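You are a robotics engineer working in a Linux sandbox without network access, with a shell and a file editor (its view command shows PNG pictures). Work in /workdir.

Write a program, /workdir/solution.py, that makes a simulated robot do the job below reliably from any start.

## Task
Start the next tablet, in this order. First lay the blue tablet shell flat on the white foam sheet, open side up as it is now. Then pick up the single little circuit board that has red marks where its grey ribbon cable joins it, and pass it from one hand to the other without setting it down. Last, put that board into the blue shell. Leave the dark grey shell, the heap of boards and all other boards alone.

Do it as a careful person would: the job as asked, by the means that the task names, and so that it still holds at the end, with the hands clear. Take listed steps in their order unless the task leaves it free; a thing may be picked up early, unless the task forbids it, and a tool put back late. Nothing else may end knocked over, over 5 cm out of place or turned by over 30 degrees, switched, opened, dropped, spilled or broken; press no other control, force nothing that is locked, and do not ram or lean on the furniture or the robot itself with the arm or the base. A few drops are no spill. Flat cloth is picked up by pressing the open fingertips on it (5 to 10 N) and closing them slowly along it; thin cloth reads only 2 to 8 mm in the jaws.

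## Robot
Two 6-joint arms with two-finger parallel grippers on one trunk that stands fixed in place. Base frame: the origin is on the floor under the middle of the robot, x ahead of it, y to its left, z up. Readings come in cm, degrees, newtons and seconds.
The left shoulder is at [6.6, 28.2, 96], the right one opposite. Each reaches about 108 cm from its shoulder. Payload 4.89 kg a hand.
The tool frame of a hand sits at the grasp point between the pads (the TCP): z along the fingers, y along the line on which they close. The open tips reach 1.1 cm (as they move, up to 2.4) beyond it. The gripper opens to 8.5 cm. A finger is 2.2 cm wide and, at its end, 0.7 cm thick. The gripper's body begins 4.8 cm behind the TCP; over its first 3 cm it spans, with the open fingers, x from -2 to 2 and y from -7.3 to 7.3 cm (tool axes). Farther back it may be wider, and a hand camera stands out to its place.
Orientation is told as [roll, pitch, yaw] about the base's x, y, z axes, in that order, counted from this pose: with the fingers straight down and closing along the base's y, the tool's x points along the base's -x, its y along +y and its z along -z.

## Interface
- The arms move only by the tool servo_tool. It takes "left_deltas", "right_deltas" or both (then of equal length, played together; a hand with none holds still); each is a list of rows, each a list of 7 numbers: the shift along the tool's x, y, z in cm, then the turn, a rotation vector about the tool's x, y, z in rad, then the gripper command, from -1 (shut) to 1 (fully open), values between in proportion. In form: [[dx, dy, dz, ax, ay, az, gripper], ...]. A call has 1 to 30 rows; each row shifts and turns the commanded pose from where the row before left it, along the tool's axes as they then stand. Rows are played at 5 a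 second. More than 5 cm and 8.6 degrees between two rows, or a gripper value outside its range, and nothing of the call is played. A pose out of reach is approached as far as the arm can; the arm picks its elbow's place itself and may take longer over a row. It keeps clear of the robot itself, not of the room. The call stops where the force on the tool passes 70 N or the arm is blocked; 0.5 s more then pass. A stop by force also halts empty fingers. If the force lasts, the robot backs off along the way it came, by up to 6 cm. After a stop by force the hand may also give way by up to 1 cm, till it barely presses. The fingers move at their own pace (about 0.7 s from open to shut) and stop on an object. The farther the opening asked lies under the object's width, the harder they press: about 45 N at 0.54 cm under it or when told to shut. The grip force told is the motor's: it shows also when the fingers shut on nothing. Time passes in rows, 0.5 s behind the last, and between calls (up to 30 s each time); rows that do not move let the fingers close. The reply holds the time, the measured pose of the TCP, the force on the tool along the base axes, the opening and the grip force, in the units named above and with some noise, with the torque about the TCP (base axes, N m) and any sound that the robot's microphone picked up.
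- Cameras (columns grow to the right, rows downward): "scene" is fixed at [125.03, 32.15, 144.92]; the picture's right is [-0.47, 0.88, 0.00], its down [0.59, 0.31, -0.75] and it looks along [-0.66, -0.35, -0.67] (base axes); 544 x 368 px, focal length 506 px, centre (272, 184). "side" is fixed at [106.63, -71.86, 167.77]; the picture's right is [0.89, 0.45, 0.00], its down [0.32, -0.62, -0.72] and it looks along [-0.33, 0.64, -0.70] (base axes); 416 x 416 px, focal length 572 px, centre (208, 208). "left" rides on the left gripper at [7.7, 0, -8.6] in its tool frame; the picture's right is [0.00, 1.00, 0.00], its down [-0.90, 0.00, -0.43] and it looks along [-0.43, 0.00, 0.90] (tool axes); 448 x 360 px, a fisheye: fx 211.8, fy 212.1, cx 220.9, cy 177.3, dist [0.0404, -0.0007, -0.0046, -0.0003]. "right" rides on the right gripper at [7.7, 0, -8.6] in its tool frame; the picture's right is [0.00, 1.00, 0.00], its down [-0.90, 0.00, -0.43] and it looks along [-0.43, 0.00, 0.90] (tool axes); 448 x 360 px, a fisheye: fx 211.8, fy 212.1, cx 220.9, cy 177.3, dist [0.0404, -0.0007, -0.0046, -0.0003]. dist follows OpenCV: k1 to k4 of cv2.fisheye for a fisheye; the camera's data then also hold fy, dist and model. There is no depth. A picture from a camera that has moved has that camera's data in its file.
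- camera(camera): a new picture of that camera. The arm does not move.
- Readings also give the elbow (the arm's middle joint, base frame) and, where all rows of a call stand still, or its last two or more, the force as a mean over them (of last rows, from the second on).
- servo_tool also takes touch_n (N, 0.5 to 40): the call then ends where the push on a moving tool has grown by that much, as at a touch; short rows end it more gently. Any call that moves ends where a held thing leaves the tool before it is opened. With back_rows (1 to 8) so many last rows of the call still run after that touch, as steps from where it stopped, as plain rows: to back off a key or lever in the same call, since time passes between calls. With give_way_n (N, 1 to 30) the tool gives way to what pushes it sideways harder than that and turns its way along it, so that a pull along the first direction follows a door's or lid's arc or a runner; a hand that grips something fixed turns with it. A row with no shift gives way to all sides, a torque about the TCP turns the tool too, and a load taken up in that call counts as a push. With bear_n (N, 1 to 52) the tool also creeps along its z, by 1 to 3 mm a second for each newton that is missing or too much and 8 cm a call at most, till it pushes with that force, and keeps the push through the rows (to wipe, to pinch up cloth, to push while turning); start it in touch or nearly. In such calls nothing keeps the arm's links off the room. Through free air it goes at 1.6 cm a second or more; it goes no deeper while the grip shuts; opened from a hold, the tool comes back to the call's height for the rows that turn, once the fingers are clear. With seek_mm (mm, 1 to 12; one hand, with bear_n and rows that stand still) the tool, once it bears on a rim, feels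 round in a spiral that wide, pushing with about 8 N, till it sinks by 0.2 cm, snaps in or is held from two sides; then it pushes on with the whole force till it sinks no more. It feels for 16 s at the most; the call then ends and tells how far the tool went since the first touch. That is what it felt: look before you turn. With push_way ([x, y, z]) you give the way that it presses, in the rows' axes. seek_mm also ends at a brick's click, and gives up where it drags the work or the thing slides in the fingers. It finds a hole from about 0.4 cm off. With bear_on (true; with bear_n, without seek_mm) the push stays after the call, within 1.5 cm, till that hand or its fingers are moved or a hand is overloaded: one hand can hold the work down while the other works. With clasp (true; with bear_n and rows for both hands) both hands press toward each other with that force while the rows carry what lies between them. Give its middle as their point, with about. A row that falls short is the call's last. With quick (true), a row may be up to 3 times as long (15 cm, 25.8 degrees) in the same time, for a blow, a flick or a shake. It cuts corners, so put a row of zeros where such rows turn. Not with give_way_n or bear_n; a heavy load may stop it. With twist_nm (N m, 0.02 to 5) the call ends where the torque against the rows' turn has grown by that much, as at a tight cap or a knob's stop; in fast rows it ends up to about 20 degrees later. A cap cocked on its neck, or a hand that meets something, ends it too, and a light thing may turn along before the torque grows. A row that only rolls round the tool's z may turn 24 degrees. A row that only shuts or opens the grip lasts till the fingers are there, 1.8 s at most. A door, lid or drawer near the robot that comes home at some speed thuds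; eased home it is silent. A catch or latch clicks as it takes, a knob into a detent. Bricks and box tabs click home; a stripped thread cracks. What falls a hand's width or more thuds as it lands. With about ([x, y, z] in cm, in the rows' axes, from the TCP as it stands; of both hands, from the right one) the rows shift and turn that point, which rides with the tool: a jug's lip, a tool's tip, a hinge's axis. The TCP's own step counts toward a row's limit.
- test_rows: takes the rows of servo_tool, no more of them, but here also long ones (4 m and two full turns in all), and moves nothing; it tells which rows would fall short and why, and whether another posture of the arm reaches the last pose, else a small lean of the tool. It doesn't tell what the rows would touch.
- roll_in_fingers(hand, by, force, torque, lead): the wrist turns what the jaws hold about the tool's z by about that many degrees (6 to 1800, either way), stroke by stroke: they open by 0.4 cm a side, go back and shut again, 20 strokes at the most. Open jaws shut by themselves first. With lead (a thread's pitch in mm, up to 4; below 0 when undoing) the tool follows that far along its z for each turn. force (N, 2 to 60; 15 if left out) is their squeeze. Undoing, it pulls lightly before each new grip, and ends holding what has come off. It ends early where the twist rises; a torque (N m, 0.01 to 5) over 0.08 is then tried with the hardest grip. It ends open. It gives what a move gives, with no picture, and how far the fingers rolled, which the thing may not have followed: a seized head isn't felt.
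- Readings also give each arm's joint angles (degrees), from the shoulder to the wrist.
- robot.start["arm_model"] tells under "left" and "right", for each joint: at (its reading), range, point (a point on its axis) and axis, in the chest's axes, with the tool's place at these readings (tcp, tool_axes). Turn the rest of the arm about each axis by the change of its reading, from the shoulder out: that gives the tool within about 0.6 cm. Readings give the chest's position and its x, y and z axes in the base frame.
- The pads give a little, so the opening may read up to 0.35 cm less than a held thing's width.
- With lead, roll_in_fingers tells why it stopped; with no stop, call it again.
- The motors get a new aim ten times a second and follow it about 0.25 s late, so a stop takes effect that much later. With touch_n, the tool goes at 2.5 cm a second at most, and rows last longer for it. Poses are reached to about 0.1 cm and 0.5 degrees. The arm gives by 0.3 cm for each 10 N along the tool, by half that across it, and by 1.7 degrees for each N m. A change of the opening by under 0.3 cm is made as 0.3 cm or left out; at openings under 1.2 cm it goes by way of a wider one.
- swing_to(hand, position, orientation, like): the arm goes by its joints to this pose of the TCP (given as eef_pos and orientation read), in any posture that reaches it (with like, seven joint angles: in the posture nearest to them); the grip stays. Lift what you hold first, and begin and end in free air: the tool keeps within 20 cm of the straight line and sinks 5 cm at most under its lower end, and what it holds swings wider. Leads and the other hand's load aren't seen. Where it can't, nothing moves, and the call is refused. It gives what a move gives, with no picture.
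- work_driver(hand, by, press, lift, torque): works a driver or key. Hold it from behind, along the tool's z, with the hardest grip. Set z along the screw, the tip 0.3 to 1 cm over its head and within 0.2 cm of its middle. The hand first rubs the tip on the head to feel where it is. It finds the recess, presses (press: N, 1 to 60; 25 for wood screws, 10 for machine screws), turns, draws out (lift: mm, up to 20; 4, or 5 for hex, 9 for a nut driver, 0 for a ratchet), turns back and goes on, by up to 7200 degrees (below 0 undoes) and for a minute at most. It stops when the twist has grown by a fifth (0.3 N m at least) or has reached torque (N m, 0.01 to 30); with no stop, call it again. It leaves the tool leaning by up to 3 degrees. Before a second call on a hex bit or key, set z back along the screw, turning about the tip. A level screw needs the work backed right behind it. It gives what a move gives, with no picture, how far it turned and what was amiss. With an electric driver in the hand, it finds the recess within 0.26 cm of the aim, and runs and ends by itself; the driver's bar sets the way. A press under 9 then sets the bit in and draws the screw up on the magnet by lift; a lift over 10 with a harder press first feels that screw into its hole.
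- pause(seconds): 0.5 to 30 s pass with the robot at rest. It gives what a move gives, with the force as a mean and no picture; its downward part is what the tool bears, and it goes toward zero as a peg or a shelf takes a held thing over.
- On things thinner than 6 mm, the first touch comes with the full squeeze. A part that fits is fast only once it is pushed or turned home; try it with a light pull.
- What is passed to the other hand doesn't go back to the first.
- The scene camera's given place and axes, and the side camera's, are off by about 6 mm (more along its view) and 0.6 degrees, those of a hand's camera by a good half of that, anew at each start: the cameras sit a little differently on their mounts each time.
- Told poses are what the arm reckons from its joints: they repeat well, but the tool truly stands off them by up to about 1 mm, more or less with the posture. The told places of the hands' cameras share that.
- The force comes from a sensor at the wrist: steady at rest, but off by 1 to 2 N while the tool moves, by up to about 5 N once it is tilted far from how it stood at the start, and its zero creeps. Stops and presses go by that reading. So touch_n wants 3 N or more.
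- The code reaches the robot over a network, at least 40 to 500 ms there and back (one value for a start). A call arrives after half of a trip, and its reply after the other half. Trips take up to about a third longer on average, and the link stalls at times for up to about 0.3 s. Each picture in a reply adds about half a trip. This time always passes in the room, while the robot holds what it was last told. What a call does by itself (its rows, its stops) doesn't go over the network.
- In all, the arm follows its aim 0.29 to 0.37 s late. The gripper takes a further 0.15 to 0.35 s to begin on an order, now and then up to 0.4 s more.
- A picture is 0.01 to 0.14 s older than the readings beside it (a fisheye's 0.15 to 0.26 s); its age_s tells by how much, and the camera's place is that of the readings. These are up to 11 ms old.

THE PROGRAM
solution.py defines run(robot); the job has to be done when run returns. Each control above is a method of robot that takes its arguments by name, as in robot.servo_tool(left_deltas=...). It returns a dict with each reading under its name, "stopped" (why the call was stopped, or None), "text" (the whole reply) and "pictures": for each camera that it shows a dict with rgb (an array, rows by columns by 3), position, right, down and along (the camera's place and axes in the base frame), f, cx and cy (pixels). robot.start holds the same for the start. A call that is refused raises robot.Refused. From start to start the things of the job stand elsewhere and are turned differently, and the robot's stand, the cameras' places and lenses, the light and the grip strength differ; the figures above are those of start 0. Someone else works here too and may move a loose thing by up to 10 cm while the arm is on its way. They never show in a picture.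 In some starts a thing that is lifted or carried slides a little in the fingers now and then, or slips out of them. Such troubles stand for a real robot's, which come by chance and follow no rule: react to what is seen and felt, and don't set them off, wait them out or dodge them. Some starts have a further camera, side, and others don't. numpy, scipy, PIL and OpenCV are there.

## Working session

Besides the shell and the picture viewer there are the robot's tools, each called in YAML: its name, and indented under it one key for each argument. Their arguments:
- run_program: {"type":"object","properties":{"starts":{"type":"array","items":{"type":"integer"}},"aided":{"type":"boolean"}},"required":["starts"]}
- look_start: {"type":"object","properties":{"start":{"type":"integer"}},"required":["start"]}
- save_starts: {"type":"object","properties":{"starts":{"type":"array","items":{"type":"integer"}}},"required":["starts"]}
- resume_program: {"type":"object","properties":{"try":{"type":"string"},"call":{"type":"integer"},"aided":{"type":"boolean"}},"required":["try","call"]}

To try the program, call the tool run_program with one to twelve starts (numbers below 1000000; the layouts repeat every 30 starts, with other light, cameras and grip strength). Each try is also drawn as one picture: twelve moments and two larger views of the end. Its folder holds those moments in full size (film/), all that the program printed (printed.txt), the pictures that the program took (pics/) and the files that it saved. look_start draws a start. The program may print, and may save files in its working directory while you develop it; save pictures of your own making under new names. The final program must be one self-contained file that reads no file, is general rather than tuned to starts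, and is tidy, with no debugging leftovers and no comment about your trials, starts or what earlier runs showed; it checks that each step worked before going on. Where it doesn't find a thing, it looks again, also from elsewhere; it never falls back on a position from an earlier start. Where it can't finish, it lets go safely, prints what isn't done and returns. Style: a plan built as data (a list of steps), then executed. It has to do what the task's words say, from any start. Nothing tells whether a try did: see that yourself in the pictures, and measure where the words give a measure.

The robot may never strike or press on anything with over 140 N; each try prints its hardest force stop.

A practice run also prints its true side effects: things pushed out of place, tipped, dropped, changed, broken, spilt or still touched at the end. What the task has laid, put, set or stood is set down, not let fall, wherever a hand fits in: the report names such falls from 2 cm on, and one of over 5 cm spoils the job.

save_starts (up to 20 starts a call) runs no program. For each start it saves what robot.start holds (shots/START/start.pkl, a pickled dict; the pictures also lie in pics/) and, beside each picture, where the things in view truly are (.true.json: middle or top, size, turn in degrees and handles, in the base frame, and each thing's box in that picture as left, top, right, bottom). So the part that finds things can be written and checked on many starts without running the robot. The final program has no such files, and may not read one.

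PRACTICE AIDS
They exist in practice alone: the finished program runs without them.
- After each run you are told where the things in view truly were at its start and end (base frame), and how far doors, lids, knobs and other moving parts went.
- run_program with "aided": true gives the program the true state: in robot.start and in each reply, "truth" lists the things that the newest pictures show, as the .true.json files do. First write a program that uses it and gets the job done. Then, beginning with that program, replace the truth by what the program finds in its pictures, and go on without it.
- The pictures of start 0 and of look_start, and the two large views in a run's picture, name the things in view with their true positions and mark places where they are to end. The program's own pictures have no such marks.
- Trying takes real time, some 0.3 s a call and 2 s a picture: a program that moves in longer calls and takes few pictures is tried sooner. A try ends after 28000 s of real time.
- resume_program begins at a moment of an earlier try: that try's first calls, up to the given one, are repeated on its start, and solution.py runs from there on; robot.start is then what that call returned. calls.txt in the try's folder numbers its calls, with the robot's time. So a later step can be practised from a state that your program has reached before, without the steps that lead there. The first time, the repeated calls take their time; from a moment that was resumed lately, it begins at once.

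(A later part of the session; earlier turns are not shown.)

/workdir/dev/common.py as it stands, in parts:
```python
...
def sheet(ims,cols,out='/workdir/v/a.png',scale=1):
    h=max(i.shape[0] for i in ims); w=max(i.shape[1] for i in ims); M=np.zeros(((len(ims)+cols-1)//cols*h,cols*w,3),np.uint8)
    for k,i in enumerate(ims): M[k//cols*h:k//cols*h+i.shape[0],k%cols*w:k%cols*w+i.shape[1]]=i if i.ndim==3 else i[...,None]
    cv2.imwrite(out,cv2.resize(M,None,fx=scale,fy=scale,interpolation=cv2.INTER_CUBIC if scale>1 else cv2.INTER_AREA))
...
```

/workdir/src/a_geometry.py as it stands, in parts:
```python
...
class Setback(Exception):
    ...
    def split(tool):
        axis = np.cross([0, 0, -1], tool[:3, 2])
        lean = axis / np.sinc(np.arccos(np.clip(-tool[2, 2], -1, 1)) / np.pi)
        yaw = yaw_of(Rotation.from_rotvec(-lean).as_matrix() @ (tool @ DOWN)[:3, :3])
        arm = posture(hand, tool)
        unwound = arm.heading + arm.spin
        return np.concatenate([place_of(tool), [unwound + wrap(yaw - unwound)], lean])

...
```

```bash
cd /workdir && for s in 19 20 21 22 23 24; do echo == $s; grep -A2 "FORCED" runs/016_start$s/log.txt | grep -o "FORCED.*\|board(.*" | cut -c1-120; done; dev/lg 016_start19 | sed -n '/FORCED/,$p' | grep -v "===" | head -90 | cut -c1-170
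```

```text
== 19
FORCED DROP 0.9
board([86.2, -8.9, 76.5], 30.0, 2, [76.3, 76.8])
== 20
FORCED DROP 0.6
board([84.1, -4.6, 76.8], 43.0, 15, [76.0, 77.5])
== 21
FORCED DROP 0.25
board([76.8, -9.8, 77.8], 74.0, 45, [76.0, 79.6])
== 22
FORCED DROP 0.25
board([71.8, -15.0, 77.8], 73.0, 45, [76.0, 79.6])
== 23
FORCED DROP 0.6
board([79.3, -9.0, 76.8], 42.0, 15, [76.0, 77.5])
== 24
FORCED DROP 0.25
board([76.8, -9.7, 77.8], 73.0, 44, [76.0, 79.6])
 126.9 FORCED DROP 0.9
 128.9 #60 right 4 [86.05 -11.58 82.22] [-23.3 -14.4 118.4] F0.3 o 3.4 board([86.2 -8.9 76.5] 30.0 2 [76.3 76.8])
 131.2 #62 right 4 [86.05 -11.58 82.22] [-23.3 -14.4 118.4] F0.4 o 0.0 
 132.7 #63 right 3 [87.99 -11.56 82.25] [-23.0 -16.3 112.4] F0.3 o 0.0 
 133.9 #64 right 2 [88.04 -11.66 81.5] [-23.1 -16.3 112.4] F0.3 o 0.0 
 133.9 !!! Setback('the board is not in the fingers')
 135.5 #65 right 4 [88.01 -11.65 87.01] [-23.0 -16.3 112.4] F-0.4 o 0.0 
 139.7 #66 right 17 [50.04 -26.04 105.98] [0.3 0.0 0.2] F-0.1 o 8.53 
 142.5 #67 left 10 [69.96 14.0 110.01] [0.1 -0.2 -0.1] F0.0 o 8.53 
 145.5 #69 left 10 [49.97 37.91 106.03] [0.0 0.1 0.3] F-0.2 o 8.53 
 148.3 #70 right 10 [70.07 -2.04 109.91] [-0.1 0.2 -0.2] F0.2 o 8.53 
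 151.4 #72 right 10 [49.98 -26.0 105.98] [-0.2 -0.3 -0.2] F-0.2 o 8.53 
 151.4 fit BOARD 1 [84.66 -7.79 79.5 31.82 0. 0. ] score 0.71 seen 0.81 ERR [-1.54 1.11 3. 1.82 -2. ] 
 151.4 fit BOARD 1 [86.33 -9.42 76.5 31.79 0. 0. ] score 0.81 seen 0.82 ERR [ 0.13 -0.52 0. 1.79 -2. ] 
 151.4 fit BOARD 1 [84.74 -8.66 79.5 30.76 0. 0. ] score 0.79 seen 1.00 ERR [-1.46 0.24 3. 0.76 -2. ] 
 151.4 fit BOARD 1 [86.42 -9.18 76.5 30.92 0. 0. ] score 0.86 seen 1.00 ERR [ 0.22 -0.28 0. 0.92 -2. ] 
 151.4 fit BOARD 1 [87.13 -8.39 79.5 30.58 0. 0. ] score 0.91 seen 1.00 ERR [ 0.93 0.51 3. 0.58 -2. ] 
 151.4 fit BOARD 1 [85.68 -9.57 76.5 30.53 0. 0. ] score 0.93 seen 1.00 ERR [-0.52 -0.67 0. 0.53 -2. ] 
 151.4 fit BOARD 1 [ 86.12 -10.74 79.5 28.4 0. 0. ] score 0.89 seen 1.00 ERR [-0.08 -1.84 3. -1.6 -2. ] 
 151.4 fit BOARD 1 [85.8 -8.69 76.5 28.56 0. 0. ] score 0.93 seen 1.00 ERR [-0.4 0.21 0. -1.44 -2. ] 
 158.6 #75 right 15 [88.96 -7.25 86.91] [0.2 -4.7 22.8] F-0.1 o 8.53 
 158.6 fit BOARD 1 [85.37 -9.14 79.5 28.64 0. 0. ] score 0.58 seen 1.00 ERR [-0.83 -0.24 3. -1.36 -2. ] 
 158.6 fit BOARD 1 [86.18 -9.02 76.5 29.93 0. 0. ] score 0.93 seen 1.00 ERR [-0.02 -0.12 0. -0.07 -2. ] 
 158.6 fit MARKS 1 [86.21 -8.93 76.5 29.93 0. 0. ] score 0.87 seen 1.00 ERR [ 0.01 -0.03 0. -0.07 -2. ] 
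 162.8 #77 right 14 [84.54 -1.49 84.92] [-0.2 -0.1 102.4] F0.4 o 8.53 
 162.8 fit BOARD 2 [86.2 -9. 76.47 29.81 1.27 -0.69] score 0.94 seen 1.00 ERR [-0. -0.1 -0.03 -0.19 -0.55] 
 162.8 fit SPONGE 6 [ 67.32 -11.19 79.2 93.03 0. 0. ] score 0.64 seen 1.00 ERR [ 0.32 -0.19 1.6 93.03 0. ] 
 164.9 #79 right 3 [84.54 -1.46 87.04] [-0.2 -0.1 102.4] F-0.3 o 8.53 
 168.1 #80 right 12 [72.6 -8.57 90.49] [0.0 -0.1 26.7] F-0.3 o 8.53 
 168.1 fit SPONGE 1 [ 66.96 -11.16 79.2 88.75 0. 0. ] score 0.96 seen 1.00 ERR [-0.04 -0.16 1.6 88.75 0. ] 
 174.7 #82 right 28 [86.27 -8.9 84.56] [0.2 24.8 -150.2] F0.2 o 7.84 
 174.7 fit BOARD 1 [86.07 -9.04 76.47 29.93 1.27 -0.69] score 0.94 seen 1.00 ERR [-0.13 -0.14 -0.03 -0.07 -0.55] 
 177.6 #84 right 9 t8 [86.16 -9.05 80.6] [-0.3 25.0 -149.9] F0.5 o 5.73 
 177.6 fit BOARD 1 [86.09 -9.07 76.47 29.84 1.27 -0.69] score 0.85 seen 1.00 ERR [-0.11 -0.17 -0.03 -0.16 -0.55] 
 179.5 #86 right 4 t8 [86.17 -9.01 79.5] [0.3 25.3 -150.1] F0.4 o 5.73 
 181.9 #87 right 15 t4 [86.19 -9.0 78.78] [0.2 25.3 -150.2] F2.7 o 5.75 STOP9 touch shell([92.2 -7.9 76.6] 91.0 0 [76.1 77.0]) board([86.2 -8.9 76.6] 30.0 3 [76.3 76.8])
 183.1 #88 right 2 [86.18 -8.99 78.79] [0.3 25.3 -150.1] F1.1 o 5.73 shell([92.2 -7.8 76.5] 91.0 0 [76.2 76.9]) board([86.2 -8.9 76.6] 30.0 2 [76.3 76.8])
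 185.9 #89 right 9 [86.17 -9.02 78.98] [-0.1 25.5 -150.2] F4.2 o 4.4 shell([92.7 -8.4 76.5] 91.0 0 [76.2 76.9]) board([86.4 -8.9 76.6] 28.0 3 [76.3 76.8])
 189.9 #90 right 16 [85.39 -9.58 83.41] [0.1 47.2 -140.3] F0.5 o 4.4 shell([92.6 -7.8 76.5] 100.0 0 [76.2 76.9]) board([86.3 -8.9 81.3] 37.0 20 [80.6 81.9])
 196.8 #91 right 30 [77.12 -10.23 83.42] [26.1 -37.3 -15.7] F0.9 o 4.4 board([79.1 -9.7 82.2] 137.0 69 [80.2 84.2]) sponge([66.9 -11.4 77.6])
 203.6 #92 right 30 [68.76 -10.87 83.48] [-41.5 21.0 118.6] F0.9 o 4.4 board([70.0 -10.1 81.6] -45.0 40 [80.0 83.1]) sponge([66.9 -23.1 77.8]) strap([77.2 -22.4 77.1])
 207.0 #93 right 13 [65.46 -11.14 83.48] [-0.1 47.3 179.8] F1.6 o 4.4 board([66.6 -11.1 81.4] -2.0 20 [80.7 82.0])
 209.2 #94 right 7 [66.33 -11.16 82.91] [-0.2 25.8 -179.9] F1.0 o 4.4 board([66.6 -11.2 80.5] -2.0 2 [80.3 80.8])
 216.0 #95 right 30 t4 [66.37 -11.17 78.61] [-0.2 25.9 -179.9] F1.9 o 4.4 board([66.7 -11.2 76.2] -2.0 2 [76.0 76.5])
 217.3 #96 right 11 t4 [66.36 -11.17 78.56] [-0.2 25.9 -179.9] F1.6 o 4.4 STOP3 touch board([66.7 -11.2 76.2] -2.0 1 [76.0 76.4])
 218.5 #97 right 2 [66.38 -11.17 78.68] [-0.2 25.8 -179.9] F0.6 o 4.4 board([66.7 -11.2 76.3] -2.0 1 [76.1 76.5])
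 220.5 #98 right 4 [66.38 -11.17 78.68] [-0.2 25.8 -179.9] F0.5 o 5.8 board([66.6 -11.2 76.2] -2.0 0 [76.0 76.3])
 222.1 #99 right 4 [66.39 -11.14 81.69] [-0.2 25.8 -179.9] F0.3 o 5.8 
 223.7 #100 right 4 [66.41 -11.25 84.64] [-0.2 25.8 -179.9] F0.7 o 5.8 
 225.1 #101 right 3 [66.41 -11.26 87.02] [-0.2 25.8 -179.9] F0.1 o 5.8 
 231.3 #102 right 27 [50.11 -25.97 106.05] [0.4 0.1 0.0] F-0.3 o 8.48 
 235.1 #103 left 15 [83.97 16.04 106.05] [-0.1 0.2 70.0] F-0.2 o 8.53 
 239.1 #105 left 15 [49.96 37.92 106.01] [0.0 -0.2 0.0] F-0.6 o 8.53 
 242.3 #106 right 13 [82.94 -4.7 105.7] [0.3 -0.2 -68.0] F0.0 o 8.48 
 246.2 #108 right 13 [49.92 -25.97 106.02] [-0.1 0.1 0.0] F0.8 o 8.48 
 246.2 fit BOARD 1 [ 67.76 -10.24 79.5 -1.62 0. 0. ] score 0.83 seen 1.00 ERR [1.16 0.96 3.3 0.38 0. ] 
 246.2 fit BOARD 1 [ 66.66 -11.3 76.5 -1.73 0. 0. ] score 0.93 seen 1.00 ERR [ 0.06 -0.1 0.3 0.27 0. ] 
 246.2 fit BOARD 1 [ 86.69 -28.96 76.5 -124.51 0. 0. ] score 0.61 seen 1.00 ERR [ 20.09 -17.76 0.3 -122.51 0. ] 
 246.2 fit BOARD 1 [ 67.77 -13.12 79.5 -2.6 0. 0. ] score 0.86 seen 1.00 ERR [ 1.17 -1.92 3.3 -0.6 0. ] 
 246.2 fit BOARD 1 [ 66.55 -11.16 76.5 -2.43 0. 0. ] score 0.93 seen 1.00 ERR [-0.05 0.04 0.3 -0.43 0. ] 
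 253.1 #111 right 12 [70.54 -9.16 86.68] [0.1 0.2 26.9] F0.6 o 8.48 
 253.1 fit BOARD 1 [ 66.63 -11.3 76.5 -1.67 0. 0. ] score 0.91 seen 1.00 ERR [ 0.03 -0.1 0.3 0.33 0. ] 
 253.1 fit MARKS 1 [ 66.65 -11.27 76.5 -1.67 0. 0. ] score 0.90 seen 1.00 ERR [ 0.05 -0.07 0.3 0.33 0. ] 
 257.3 #113 right 14 [64.35 -3.93 84.9] [-0.1 0.0 106.8] F0.9 o 8.48 
 257.3 fit BOARD 2 [ 66.68 -11.28 76.13 -1.94 2.47 -0.92] score 0.90 seen 1.00 ERR [ 0.08 -0.08 -0.07 0.06 2.64] 
 257.3 fit SPONGE 6 [ 67.46 -22.52 79.2 59.01 0. 0. ] score 0.70 seen 1.00 ERR [ 0.56 0.58 1.4 59.01 0. ] 
 259.4 #115 right 3 [64.37 -3.93 87.03] [-0.1 0.0 106.8] F0.0 o 8.48 
 263.0 #116 right 14 [73.17 -20.76 90.48] [0.3 -0.2 17.8] F0.5 o 8.48 
 263.0 fit SPONGE 1 [ 66.87 -23.22 79.2 57.43 0. 0. ] score 0.96 seen 1.00 ERR [-0.03 -0.12 1.4 57.43 0. ] 
 265.5 #118 right 7 [66.72 -11.23 84.23] [-0.1 -25.0 -2.0] F1.4 o 7.8 
 265.5 fit BOARD 1 [ 66.75 -11.31 76.12 -1.88 2.47 -0.92] score 0.84 seen 1.00 ERR [ 0.15 -0.11 -0.08 0.12 2.64] 
 268.3 #120 right 9 t8 [66.85 -11.39 80.18] [-0.1 -24.9 -2.0] F1.3 o 5.68 
 268.3 fit BOARD 1 [ 66.79 -11.29 76.12 -2.56 2.46 -0.95] score 0.88 seen 1.00 ERR [ 0.19 -0.09 -0.08 -0.56 2.64] 
 270.2 #122 right 4 t8 [66.83 -11.28 79.2] [-0.2 -24.9 -2.5] F1.2 o 5.68 
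 272.8 #123 right 15 t4 [66.82 -11.28 78.32] [-0.1 -24.9 -2.5] F2.0 o 5.68 STOP10 force on the t 
 273.9 #124 right 2 [66.82 -11.28 78.42] [-0.2 -24.9 -2.5] F0.9 o 5.68 
 277.0 #125 right 9 [66.82 -11.22 78.53] [0.0 -25.0 -2.5] F5.6 o 4.4 board([66.7 -11.2 76.2] -2.0 0 [76.0 76.3])
 280.8 #126 right 15 [65.92 -11.2 83.28] [0.1 -47.1 -2.5] F1.6 o 4.4 board([66.7 -11.2 81.0] -2.0 22 [80.4 81.7])
 284.1 #127 right 13 [65.47 -22.65 83.41] [-0.7 -46.9 -19.4] F1.9 o 4.4 board([66.2 -22.9 81.2] -19.0 22 [80.5 81.8])
 286.6 #128 right 8 [66.28 -22.92 82.78] [0.5 -25.1 -20.4] F1.3 o 4.4 board([66.2 -22.8 80.4] -19.0 1 [80.2 80.6])
 289.5 #129 right 30 t4 [66.28 -22.91 81.65] [0.5 -25.2 -20.4] F3.5 o 4.4 STOP11 force on the t board([66.2 -22.8 79.3] -19.0 1 [79.1 79.5]) sponge([66.9 -23.1 77.7])
 290.7 #130 right 2 [66.17 -22.93 81.73] [0.5 -25.2 -20.4] F2.8 o 4.4 board([66.1 -22.8 79.3] -19.0 1 [79.2 79.5]) sponge([66.8 -23.1 77.7])
 292.9 #131 right 4 [66.17 -22.93 81.73] [0.5 -25.2 -20.4] F1.1 o 5.75 board([66.4 -22.5 79.5] -22.0 2 [79.3 79.7]) sponge([66.8 -23.2 77.7])
 294.5 #132 right 4 [66.26 -22.89 84.64] [0.5 -25.2 -20.4] F0.7 o 5.75 
 296.1 #133 right 4 [66.26 -22.88 87.67] [0.5 -25.2 -20.4] F0.9 o 5.75 
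 298.7 #134 right 9 [50.03 -26.07 106.09] [0.0 0.0 0.2] F0.1 o 8.53 
 301.3 #135 left 9 [71.94 27.95 114.0] [0.3 0.0 -39.8] F-0.1 o 8.53 
 304.1 #137 left 9 [50.05 38.09 106.03] [-0.4 -0.1 -0.2] F-0.3 o 8.53 
 306.7 #138 right 9 [72.04 -16.02 113.91] [-0.3 0.0 40.0] F0.3 o 8.53 
 309.5 #140 right 9 [49.95 -25.95 106.06] [0.4 0.3 0.0] F0.1 o 8.53 
```

```bash
cd /workdir && python3 - <<'EOF'
exec(open('/workdir/dev/common.py').read())
ims=[]
for s in (21,23,20):
    fs=sorted(glob.glob(f'/workdir/runs/016_start{s}/pics/*_right.png'))
    log=open(f'/workdir/runs/016_start{s}/log.txt').read().split('FORCED')[1]
    import re
    ns=[int(n) for n in re.findall(r'#(\d+) cam right',log)]
    print(s,ns[:12])
    for n in ns[1:4]: 
        f=[f for f in fs if int(os.path.basename(f)[:3])==n]
        ims.append(cv2.imread(f[0]))
sheet(ims,3)
EOF
```

```text
21 [63, 73, 78, 80, 82, 88, 93, 95, 97, 103, 108, 110]Traceback (most recent call last):
  File "<stdin>", line 11, in <module>
IndexError: list index out of range
```

View /workdir/v/a.png

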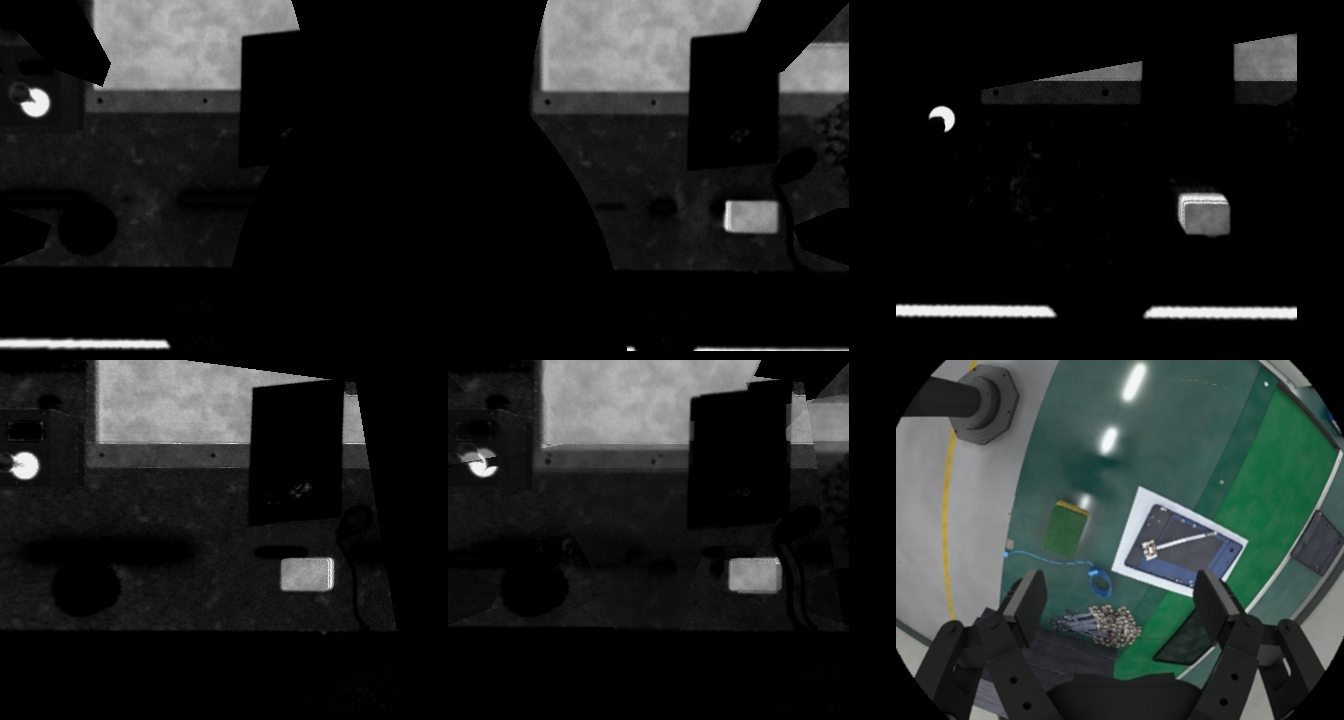

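```bash
cd /workdir && dev/lg 016_start20 | sed -n '/FORCED/,$p' | grep -v "===" | grep -v "fit BOARD 1 .* 0\. 0\. \] score" | grep -v "o 8.[45]. *$" | cut -c1-175 | head -80; ls runs/016_start21/pics | wc -l;  ls runs/016_start21/pics | grep png | tr '\n' ' '
```

```text
 130.0 FORCED DROP 0.6
 131.9 #62 right 4 [85.23 -6.91 82.34] [-22.3 -6.3 134.1] F-0.2 o 3.39 shell([97.2 -3.1 76.5] 91.0 0 [76.2 76.9]) board([84.1 -4.6 76.8] 43.0 15 [76.0 77.5])
 134.1 #64 right 4 [85.24 -6.92 82.34] [-22.3 -6.3 134.1] F0.0 o 0.0 
 136.6 #65 right 9 [92.84 -6.67 82.34] [-22.8 -12.5 110.7] F0.0 o 0.0 
 137.8 #66 right 2 [92.84 -6.67 81.56] [-22.8 -12.5 110.8] F0.3 o 0.0 
 137.8 !!! Setback('the board is not in the fingers')
 139.3 #67 right 4 [92.84 -6.67 87.01] [-22.8 -12.5 110.8] F-0.6 o 0.0 
 161.5 fit MARKS 1 [84.35 -4.54 76.5 42.38 0. 0. ] score 0.88 seen 1.00 ERR [ 0.25 0.06 -0.3 -0.62 -15. ] 
 165.5 fit BOARD 2 [84.24 -4.66 76.8 41.53 -1.87 -3.73] score 0.61 seen 1.00 ERR [ 0.14 -0.06 -0. -1.47 -10.83] 
 165.5 !!! Setback('the pictures of the board do not agree')
 193.1 fit MARKS 1 [84.39 -4.41 76.5 42.72 0. 0. ] score 0.88 seen 1.00 ERR [ 0.29 0.19 -0.3 -0.28 -15. ] 
 197.1 fit BOARD 2 [84.23 -4.63 76.99 41.83 -1.82 -4.26] score 0.62 seen 1.00 ERR [ 0.13 -0.03 0.19 -1.17 -10.37] 
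 197.1 fit SPONGE 6 [72.69 -6.05 79.2 89.03 0. 0. ] score 0.72 seen 1.00 ERR [ 0.69 0.25 1.6 89.03 0. ] 
 202.4 fit SPONGE 1 [72.15 -6.47 79.2 89.73 0. 0. ] score 0.96 seen 1.00 ERR [ 0.15 -0.17 1.6 89.73 0. ] 
 208.5 #98 right 26 [84.27 -4.56 85.06] [0.2 25.0 -138.0] F0.6 o 7.84 
 208.5 fit BOARD 1 [84.22 -4.63 76.99 41.54 -1.84 -4.25] score 0.56 seen 1.00 ERR [ 0.12 -0.03 0.19 -1.46 -10.37] 
 210.2 #100 right 4 [84.25 -4.55 88.14] [0.2 25.0 -138.0] F-0.3 o 7.84 
 211.7 #101 right 4 [84.25 -4.55 91.08] [0.2 25.0 -138.0] F-0.7 o 7.84 
 211.7 !!! Setback('the board is not where it was expected')
 234.4 fit MARKS 1 [84.38 -4.46 76.5 42.87 0. 0. ] score 0.88 seen 1.00 ERR [ 0.28 0.14 -0.3 -0.13 -15. ] 
 238.4 fit BOARD 2 [84.23 -4.63 76.85 41.9 -1.93 -3.6 ] score 0.61 seen 1.00 ERR [ 0.13 -0.03 0.05 -1.1 -10.92] 
 238.4 !!! Setback('the pictures of the board do not agree')
 265.5 fit MARKS 1 [84.34 -4.51 76.5 42.77 0. 0. ] score 0.91 seen 1.00 ERR [ 0.24 0.09 -0.3 -0.23 -15. ] 
 269.7 fit BOARD 2 [84.26 -4.65 76.68 41.67 -2.07 -3.06] score 0.62 seen 1.00 ERR [ 0.16 -0.05 -0.12 -1.33 -11.3 ] 
 269.7 !!! Setback('the pictures of the board do not agree')
 294.0 fit MARKS 1 [84.37 -4.51 76.5 42.38 0. 0. ] score 0.84 seen 1.00 ERR [ 0.27 0.09 -0.3 -0.62 -15. ] 
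 298.0 fit BOARD 2 [84.23 -4.63 76.82 41.47 -1.63 -3.83] score 0.62 seen 1.00 ERR [ 0.13 -0.03 0.02 -1.53 -10.84] 
 298.0 fit SPONGE 6 [72.34 -6.39 79.2 90.8 0. 0. ] score 0.74 seen 1.00 ERR [ 0.34 -0.09 1.6 90.8 0. ] 
 303.1 fit SPONGE 1 [72.08 -6.43 79.2 89.5 0. 0. ] score 0.96 seen 1.00 ERR [ 0.08 -0.13 1.6 89.5 0. ] 
 305.4 #146 right 7 [84.27 -4.61 84.95] [-0.2 -25.0 41.6] F0.6 o 7.84 
 305.4 fit BOARD 1 [84.19 -4.62 76.82 42.73 -1.54 -3.86] score 0.79 seen 1.00 ERR [ 0.09 -0.02 0.02 -0.27 -10.84] 
 308.1 #148 right 9 t8 [84.23 -4.53 80.92] [-0.2 -25.0 42.6] F0.2 o 5.73 
 308.1 fit BOARD 1 [84.26 -4.59 76.82 42.85 -1.54 -3.87] score 0.72 seen 1.00 ERR [ 0.16 0.01 0.02 -0.15 -10.84] 
 309.8 #150 right 4 t8 [84.25 -4.54 79.9] [0.3 -25.1 42.9] F0.4 o 5.73 
 313.0 #151 right 15 t4 [84.3 -4.54 78.56] [0.2 -25.1 42.9] F1.4 o 5.73 STOP13 force on the t board([84.1 -4.6 76.7] 43.0 15 [76.0 77.5])
 314.1 #152 right 2 [84.3 -4.54 78.57] [0.3 -25.1 42.9] F0.5 o 5.73 
 317.0 #153 right 9 [84.33 -4.54 78.81] [0.1 -24.9 43.0] F4.7 o 4.33 shell([96.9 -2.8 76.5] 90.0 0 [76.2 76.9]) board([84.2 -4.6 76.8] 42.0 17 [76.0 77.7])
 320.5 #154 right 14 [83.75 -5.03 82.91] [0.4 -46.6 42.7] F-1.1 o 4.33 shell([96.8 -2.8 76.5] 90.0 0 [76.2 76.9]) board([84.1 -4.6 81.0] 41.0 35 [79.9 82.2])
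 324.6 #155 right 17 [70.76 -6.97 83.01] [0.3 -47.2 20.2] F-0.1 o 4.29 board([71.2 -6.7 81.3] 19.0 37 [79.9 82.6])
 325.8 #156 right 8 [71.06 -6.83 82.75] [-0.1 -40.4 20.3] F-0.8 o 4.68 STOP3 held thing left board([71.2 -6.0 79.4] -5.0 0 [79.2 79.5])
 328.7 #157 right 30 t4 [71.02 -6.82 81.52] [0.0 -40.4 20.3] F2.5 o 3.78 STOP12 force on the t board([71.2 -6.1 79.5] 2.0 20 [78.5 80.4])
 329.8 #158 right 2 [71.01 -6.82 81.68] [0.0 -40.4 20.3] F1.5 o 3.78 board([71.3 -6.1 79.3] 1.0 5 [78.9 79.7])
 331.7 #159 right 4 [70.99 -6.84 81.59] [0.0 -40.4 20.3] F0.1 o 6.12 board([71.0 -5.6 79.4] 1.0 1 [79.2 79.5]) sponge([71.9 -6.3 77.6])
 333.2 #160 right 4 [70.99 -6.84 84.61] [0.0 -40.4 20.3] F-0.5 o 6.12 board([71.0 -5.6 79.4] 1.0 0 [79.2 79.5])
 333.2 !!! Setback('the right arm stopped: STOP3 held thing left the tool; the commanded pose is now the measured one')
 334.5 #161 right 3 [71.01 -6.84 86.97] [0.0 -40.4 20.3] F-0.6 o 6.12 
 358.4 fit MARKS 1 [71.17 -5.66 79.5 0.54 0. 0. ] score 0.91 seen 1.00 ERR [ 0.17 -0.06 0.1 -0.46 0. ] 
 362.2 fit BOARD 2 [71.16 -5.69 79.34 0.82 2.19 0.33] score 0.92 seen 1.00 ERR [ 0.16 -0.09 -0.06 -0.18 2.22] 
 364.0 #175 right 4 [71.23 -7.71 87.16] [-0.2 -0.1 91.0] F0.4 o 6.01 
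 366.9 #177 right 10 t8 [71.19 -7.49 83.07] [-0.1 0.0 90.5] F0.5 o 3.94 
 368.5 #179 right 4 t8 [71.26 -7.58 82.04] [0.3 0.2 90.5] F1.3 o 3.94 
 370.2 #180 right 5 [71.14 -7.54 81.24] [-0.2 -0.1 90.5] F3.5 o 3.94 board([71.0 -5.7 79.3] 1.0 1 [79.2 79.5]) sponge([72.0 -6.3 77.6])
 372.6 #181 right 4 [71.17 -7.54 81.27] [0.1 -0.2 90.5] F4.6 o 2.54 board([71.1 -5.7 79.3] 1.0 2 [79.0 79.5]) sponge([71.9 -6.3 77.6])
 375.1 #182 right 9 [70.44 -7.57 82.7] [-22.1 -0.4 90.7] F-0.4 o 2.5 board([71.2 -5.7 80.6] 1.0 22 [79.9 81.3]) sponge([72.1 -6.3 77.6])
 378.6 #183 right 21 [86.39 -6.88 82.42] [-21.1 -9.2 105.0] F-0.2 o 0.0 STOP15 held thing lef shell([96.9 -2.8 76.5] 90.0 0 [76.2 76.9]) board([84.9 -4.3 77.1] 12.0 0 [76.9 77
 378.6 !!! Setback('the right arm stopped: STOP15 held thing left the tool; the commanded pose is now the measured one')
 380.1 #184 right 4 [86.39 -6.86 87.01] [-21.2 -9.2 105.0] F-0.5 o 0.0 
 401.7 fit MARKS 1 [85.26 -4.23 76.5 11.84 0. 0. ] score 0.90 seen 1.00 ERR [ 0.36 0.07 -0.6 -0.16 0. ] 
 405.7 fit BOARD 2 [84.99 -4.39 77.21 12.3 3.98 -0.4 ] score 0.78 seen 1.00 ERR [ 0.09 -0.09 0.11 0.3 4. ] 
 405.7 fit SPONGE 6 [72.64 -7.08 79.2 89.06 0. 0. ] score 0.68 seen 1.00 ERR [ 0.54 -0.78 1.6 89.06 0. ] 
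 410.8 fit SPONGE 1 [72.23 -6.35 79.2 89.07 0. 0. ] score 0.96 seen 1.00 ERR [ 0.13 -0.05 1.6 89.07 0. ] 
 412.9 #201 right 6 [85.46 -4.27 85.31] [0.2 -15.0 12.4] F0.1 o 7.84 
 412.9 fit BOARD 1 [85.02 -4.33 77.21 12.07 3.98 -0.41] score 0.77 seen 1.00 ERR [ 0.12 -0.03 0.11 0.07 4. ] 
 415.8 #203 right 10 t8 [85.48 -4.23 81.32] [0.2 -14.9 11.9] F0.8 o 5.73 
 415.8 fit BOARD 1 [85.02 -4.38 77.21 12.22 3.98 -0.4 ] score 0.77 seen 1.00 ERR [ 0.12 -0.08 0.11 0.22 4. ] 
 417.5 #205 right 4 t8 [85.49 -4.31 80.21] [-0.3 -15.1 12.0] F0.6 o 5.73 
 420.5 #206 right 15 t4 [85.49 -4.3 78.9] [-0.2 -15.1 12.0] F1.5 o 5.73 STOP12 force on the t 
 421.6 #207 right 2 [85.5 -4.29 78.97] [-0.2 -15.1 12.0] F1.3 o 5.73 shell([96.9 -2.8 76.6] 90.0 0 [76.1 77.0]) board([84.9 -4.3 77.1] 12.0 0 [77.0 77.3])
 424.5 #208 right 9 [85.52 -4.29 79.14] [-0.3 -15.1 12.1] F4.2 o 4.41 shell([97.0 -3.2 76.6] 90.0 0 [76.2 76.9]) board([85.0 -4.4 77.1] 12.0 0 [76.9 77.3])
 427.8 #209 right 13 [84.77 -4.47 83.01] [-0.4 -36.9 12.1] F-0.4 o 4.41 shell([97.0 -3.2 76.5] 90.0 0 [76.2 76.9]) board([85.0 -4.4 80.9] 12.0 22 [80.3 81.5])
 431.8 #210 right 16 [71.33 -6.7 83.13] [-0.1 -37.4 19.8] F-0.2 o 4.41 board([71.6 -6.6 81.0] 19.0 22 [80.4 81.6])
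 434.1 #211 right 8 [72.02 -6.41 82.23] [0.0 -15.0 19.8] F0.5 o 4.41 board([71.5 -6.6 80.1] 20.0 4 [79.8 80.3])
 436.5 #212 right 30 t4 [72.04 -6.43 81.44] [0.0 -15.0 19.8] F3.0 o 4.41 STOP9 touch board([71.5 -6.6 79.3] 20.0 4 [79.0 79.5])
 437.6 #213 right 2 [72.02 -6.43 81.49] [0.0 -15.0 19.8] F2.1 o 4.41 board([71.5 -6.6 79.3] 20.0 4 [79.1 79.6])
 439.7 #214 right 4 [72.02 -6.43 81.49] [0.0 -15.0 19.8] F0.6 o 5.81 board([71.3 -6.5 79.4] 19.0 0 [79.2 79.5]) sponge([72.0 -6.2 77.6])
 441.2 #215 right 4 [72.03 -6.42 84.5] [0.0 -15.0 19.8] F0.0 o 5.81 
 442.7 #216 right 4 [72.01 -6.43 87.51] [0.0 -15.0 19.8] F-0.4 o 5.81 
 466.7 fit MARKS 1 [71.52 -6.47 79.5 18.26 0. 0. ] score 0.90 seen 1.00 ERR [ 0.22 0.03 0.1 -0.74 0. ] 
 470.5 fit BOARD 2 [71.49 -6.5 79.44 18.47 1.92 -0.19] score 0.92 seen 1.00 ERR [ 0.19 -0. 0.04 -0.53 1.93] 
 472.3 #230 right 4 [72.1 -8.4 87.1] [-0.1 0.2 108.6] F0.1 o 6.01 
176
000_left.png 000_right.png 000_scene.png 000_side.png 004_left.png 008_right.png 010_scene.png 011_side.png 014_right.png 016_right.png 019_right.png 022_right.png 026_left.png 029_left.png 032_left.png 036_right.png 039_right.png 042_right.png 044_right.png 052_right.png 057_right.png 067_right.png 070_right.png 072_right.png 081_right.png 090_left.png 093_right.png 096_scene.png 097_side.png 099_right.png 102_right.png 104_right.png 108_left.png 111_right.png 114_scene.png 115_side.png 117_right.png 120_right.png 122_right.png 125_left.png 129_right.png 131_scene.png 132_side.png 134_right.png 136_right.png 139_right.png 142_left.png 146_right.png 148_scene.png 149_side.png 151_right.png 153_right.png 155_right.png 159_left.png 162_right.png 164_scene.png 165_side.png 167_right.png 169_right.png 171_right.png 175_left.png 178_right.png 180_scene.png 181_side.png 183_right.png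 185_right.png 187_right.png 191_left.png 194_right.png 196_scene.png 197_side.png 199_right.png 201_right.png 203_right.png 207_left.png 210_right.png 212_scene.png 213_side.png 215_right.png 217_right.png 219_right.png 223_left.png 226_right.png 228_scene.png 229_side.png 231_right.png 233_right.png 235_right.png 
```

```bash
cd /workdir && python3 - <<'EOF'
exec(open('/workdir/dev/common.py').read())
d='/workdir/runs/016_start21/pics/'
sheet([cv2.imread(d+f+'.png') for f in ('093_right','096_scene','097_side','099_right','102_right','104_right')],3)
EOF
dev/lg 016_start21 | sed -n '/FORCED/,$p' | grep -v "===" | head -40 | cut -c1-140; sed -n '60,75p' runs/016_start21/calls.txt | cut -c1-120
```

```text
 135.2 FORCED DROP 0.25
 137.0 #62 right 4 [78.46 -11.76 82.5] [-22.9 -3.2 156.0] F-0.6 o 3.4 board([76.8 -9.8 77.8] 74.0 45 [76.0 79.6])
 139.4 #64 right 4 [78.46 -11.76 82.5] [-22.9 -3.2 156.0] F-0.5 o 0.0 
 143.4 #65 right 16 [92.68 -11.62 82.12] [-22.9 -16.8 112.7] F-1.1 o 0.0 
 144.5 #66 right 2 [92.7 -11.63 81.42] [-22.7 -17.2 112.7] F-0.8 o 0.0 
 144.5 !!! Setback('the board is not in the fingers')
 146.1 #67 right 4 [92.71 -11.63 87.0] [-22.6 -17.2 112.7] F-1.4 o 0.0 
 150.2 #68 right 17 [49.88 -25.75 105.85] [0.0 0.0 -0.5] F-0.5 o 8.48 
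 153.0 #69 left 10 [70.03 14.0 109.93] [0.2 0.1 -0.1] F-0.1 o 8.53 
 156.2 #71 left 11 [49.97 37.93 105.96] [-0.1 -0.2 -0.1] F0.5 o 8.53 
 159.2 #72 right 10 [69.85 -1.93 110.06] [0.2 0.0 0.0] F-0.1 o 8.48 
 162.2 #74 right 10 [50.11 -26.15 106.01] [-0.2 -0.4 0.0] F-0.2 o 8.48 
 162.2 fit BOARD 1 [76.82 -9.09 79.5 65.42 0. 0. ] score 0.59 seen 1.00 ERR [ 0.02 0.71 1.7 -8.58 -45. ] 
 162.2 fit BOARD 1 [78.11 -8.84 79.5 68.22 0. 0. ] score 0.59 seen 1.00 ERR [ 1.31 0.96 1.7 -5.78 -45. ] 
 162.2 fit BOARD 1 [ 76.04 -10.62 76.5 69.28 0. 0. ] score 0.57 seen 1.00 ERR [ -0.76 -0.82 -1.3 -4.72 -45. ] 
 169.1 #77 right 13 [80.75 -7.07 89.52] [0.3 0.2 25.2] F-0.7 o 8.48 
 172.3 #79 right 9 [91.77 -31.04 89.71] [0.0 -0.3 7.5] F-0.1 o 8.48 
 174.3 #81 right 3 [96.16 -31.37 89.99] [-0.2 -5.0 6.5] F-0.5 o 8.48 
 174.3 !!! Setback('the board with the red marks is not to be seen')
 178.8 #83 right 16 [50.09 -26.02 106.1] [0.0 0.0 0.1] F-0.1 o 8.48 
 182.6 #84 left 15 [84.07 16.18 106.05] [-0.3 0.1 70.2] F0.7 o 8.53 
 186.6 #86 left 15 [49.99 37.99 106.15] [-0.2 0.3 0.4] F0.6 o 8.53 
 190.2 #87 right 13 [82.95 -4.72 106.01] [0.6 0.2 -68.3] F-0.2 o 8.48 
 193.9 #89 right 13 [49.96 -26.15 106.1] [-0.5 -0.1 0.1] F0.3 o 8.48 
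 193.9 fit BOARD 1 [76.82 -9.09 79.5 65.21 0. 0. ] score 0.60 seen 1.00 ERR [ 0.02 0.71 1.7 -8.79 -45. ] 
 193.9 fit BOARD 1 [78.12 -8.83 79.5 68.19 0. 0. ] score 0.60 seen 1.00 ERR [ 1.32 0.97 1.7 -5.81 -45. ] 
 193.9 fit BOARD 1 [ 76.06 -10.53 76.5 68.99 0. 0. ] score 0.58 seen 1.00 ERR [ -0.74 -0.73 -1.3 -5.01 -45. ] 
 200.8 #92 right 13 [80.76 -7.07 89.51] [0.5 0.1 24.9] F-0.5 o 8.48 
 204.4 #94 right 10 [98.52 -32.63 87.36] [-0.1 -10.2 6.0] F-0.8 o 8.48 
 206.7 #96 right 5 [88.52 -27.19 89.66] [0.0 0.1 9.9] F-0.6 o 8.48 
 206.7 !!! Setback('the board with the red marks is not to be seen')
 210.7 #98 right 13 [49.98 -26.11 105.94] [0.0 0.1 0.4] F-0.8 o 8.48 
 213.5 #99 left 9 [72.0 28.02 113.96] [0.2 0.0 -39.9] F0.4 o 8.53 
 216.3 #101 left 9 [50.0 38.0 106.06] [-0.1 0.0 0.2] F0.8 o 8.53 
 218.8 #102 right 9 [72.04 -16.04 113.99] [-0.1 0.1 40.0] F-0.8 o 8.48 
 221.6 #104 right 9 [50.02 -25.96 106.01] [0.2 -0.2 -0.1] F0.1 o 8.48 
 221.6 fit BOARD 1 [76.82 -9.09 79.5 65.36 0. 0. ] score 0.59 seen 1.00 ERR [ 0.02 0.71 1.7 -8.64 -45. ] 
 221.6 fit BOARD 1 [78.12 -8.83 79.5 68.22 0. 0. ] score 0.59 seen 1.00 ERR [ 1.32 0.97 1.7 -5.78 -45. ] 
 221.6 fit BOARD 1 [ 76.06 -10.53 76.5 69.02 0. 0. ] score 0.57 seen 1.00 ERR [ -0.74 -0.73 -1.3 -4.98 -45. ] 
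 228.4 #107 right 13 [80.75 -7.27 89.38] [0.1 0.3 24.8] F0.2 o 8.48 
60 133.3 s servo_tool
61 135.2 s servo_tool
62 137.0 s servo_tool
63 137.2 s camera
64 139.4 s servo_tool
65 143.4 s servo_tool
66 144.5 s servo_tool
67 146.1 s servo_tool
68 150.2 s servo_tool
69 153.0 s servo_tool
70 153.2 s camera
71 156.2 s servo_tool
72 159.2 s servo_tool
73 159.3 s camera
74 162.2 s servo_tool
75 162.3 s camera
```

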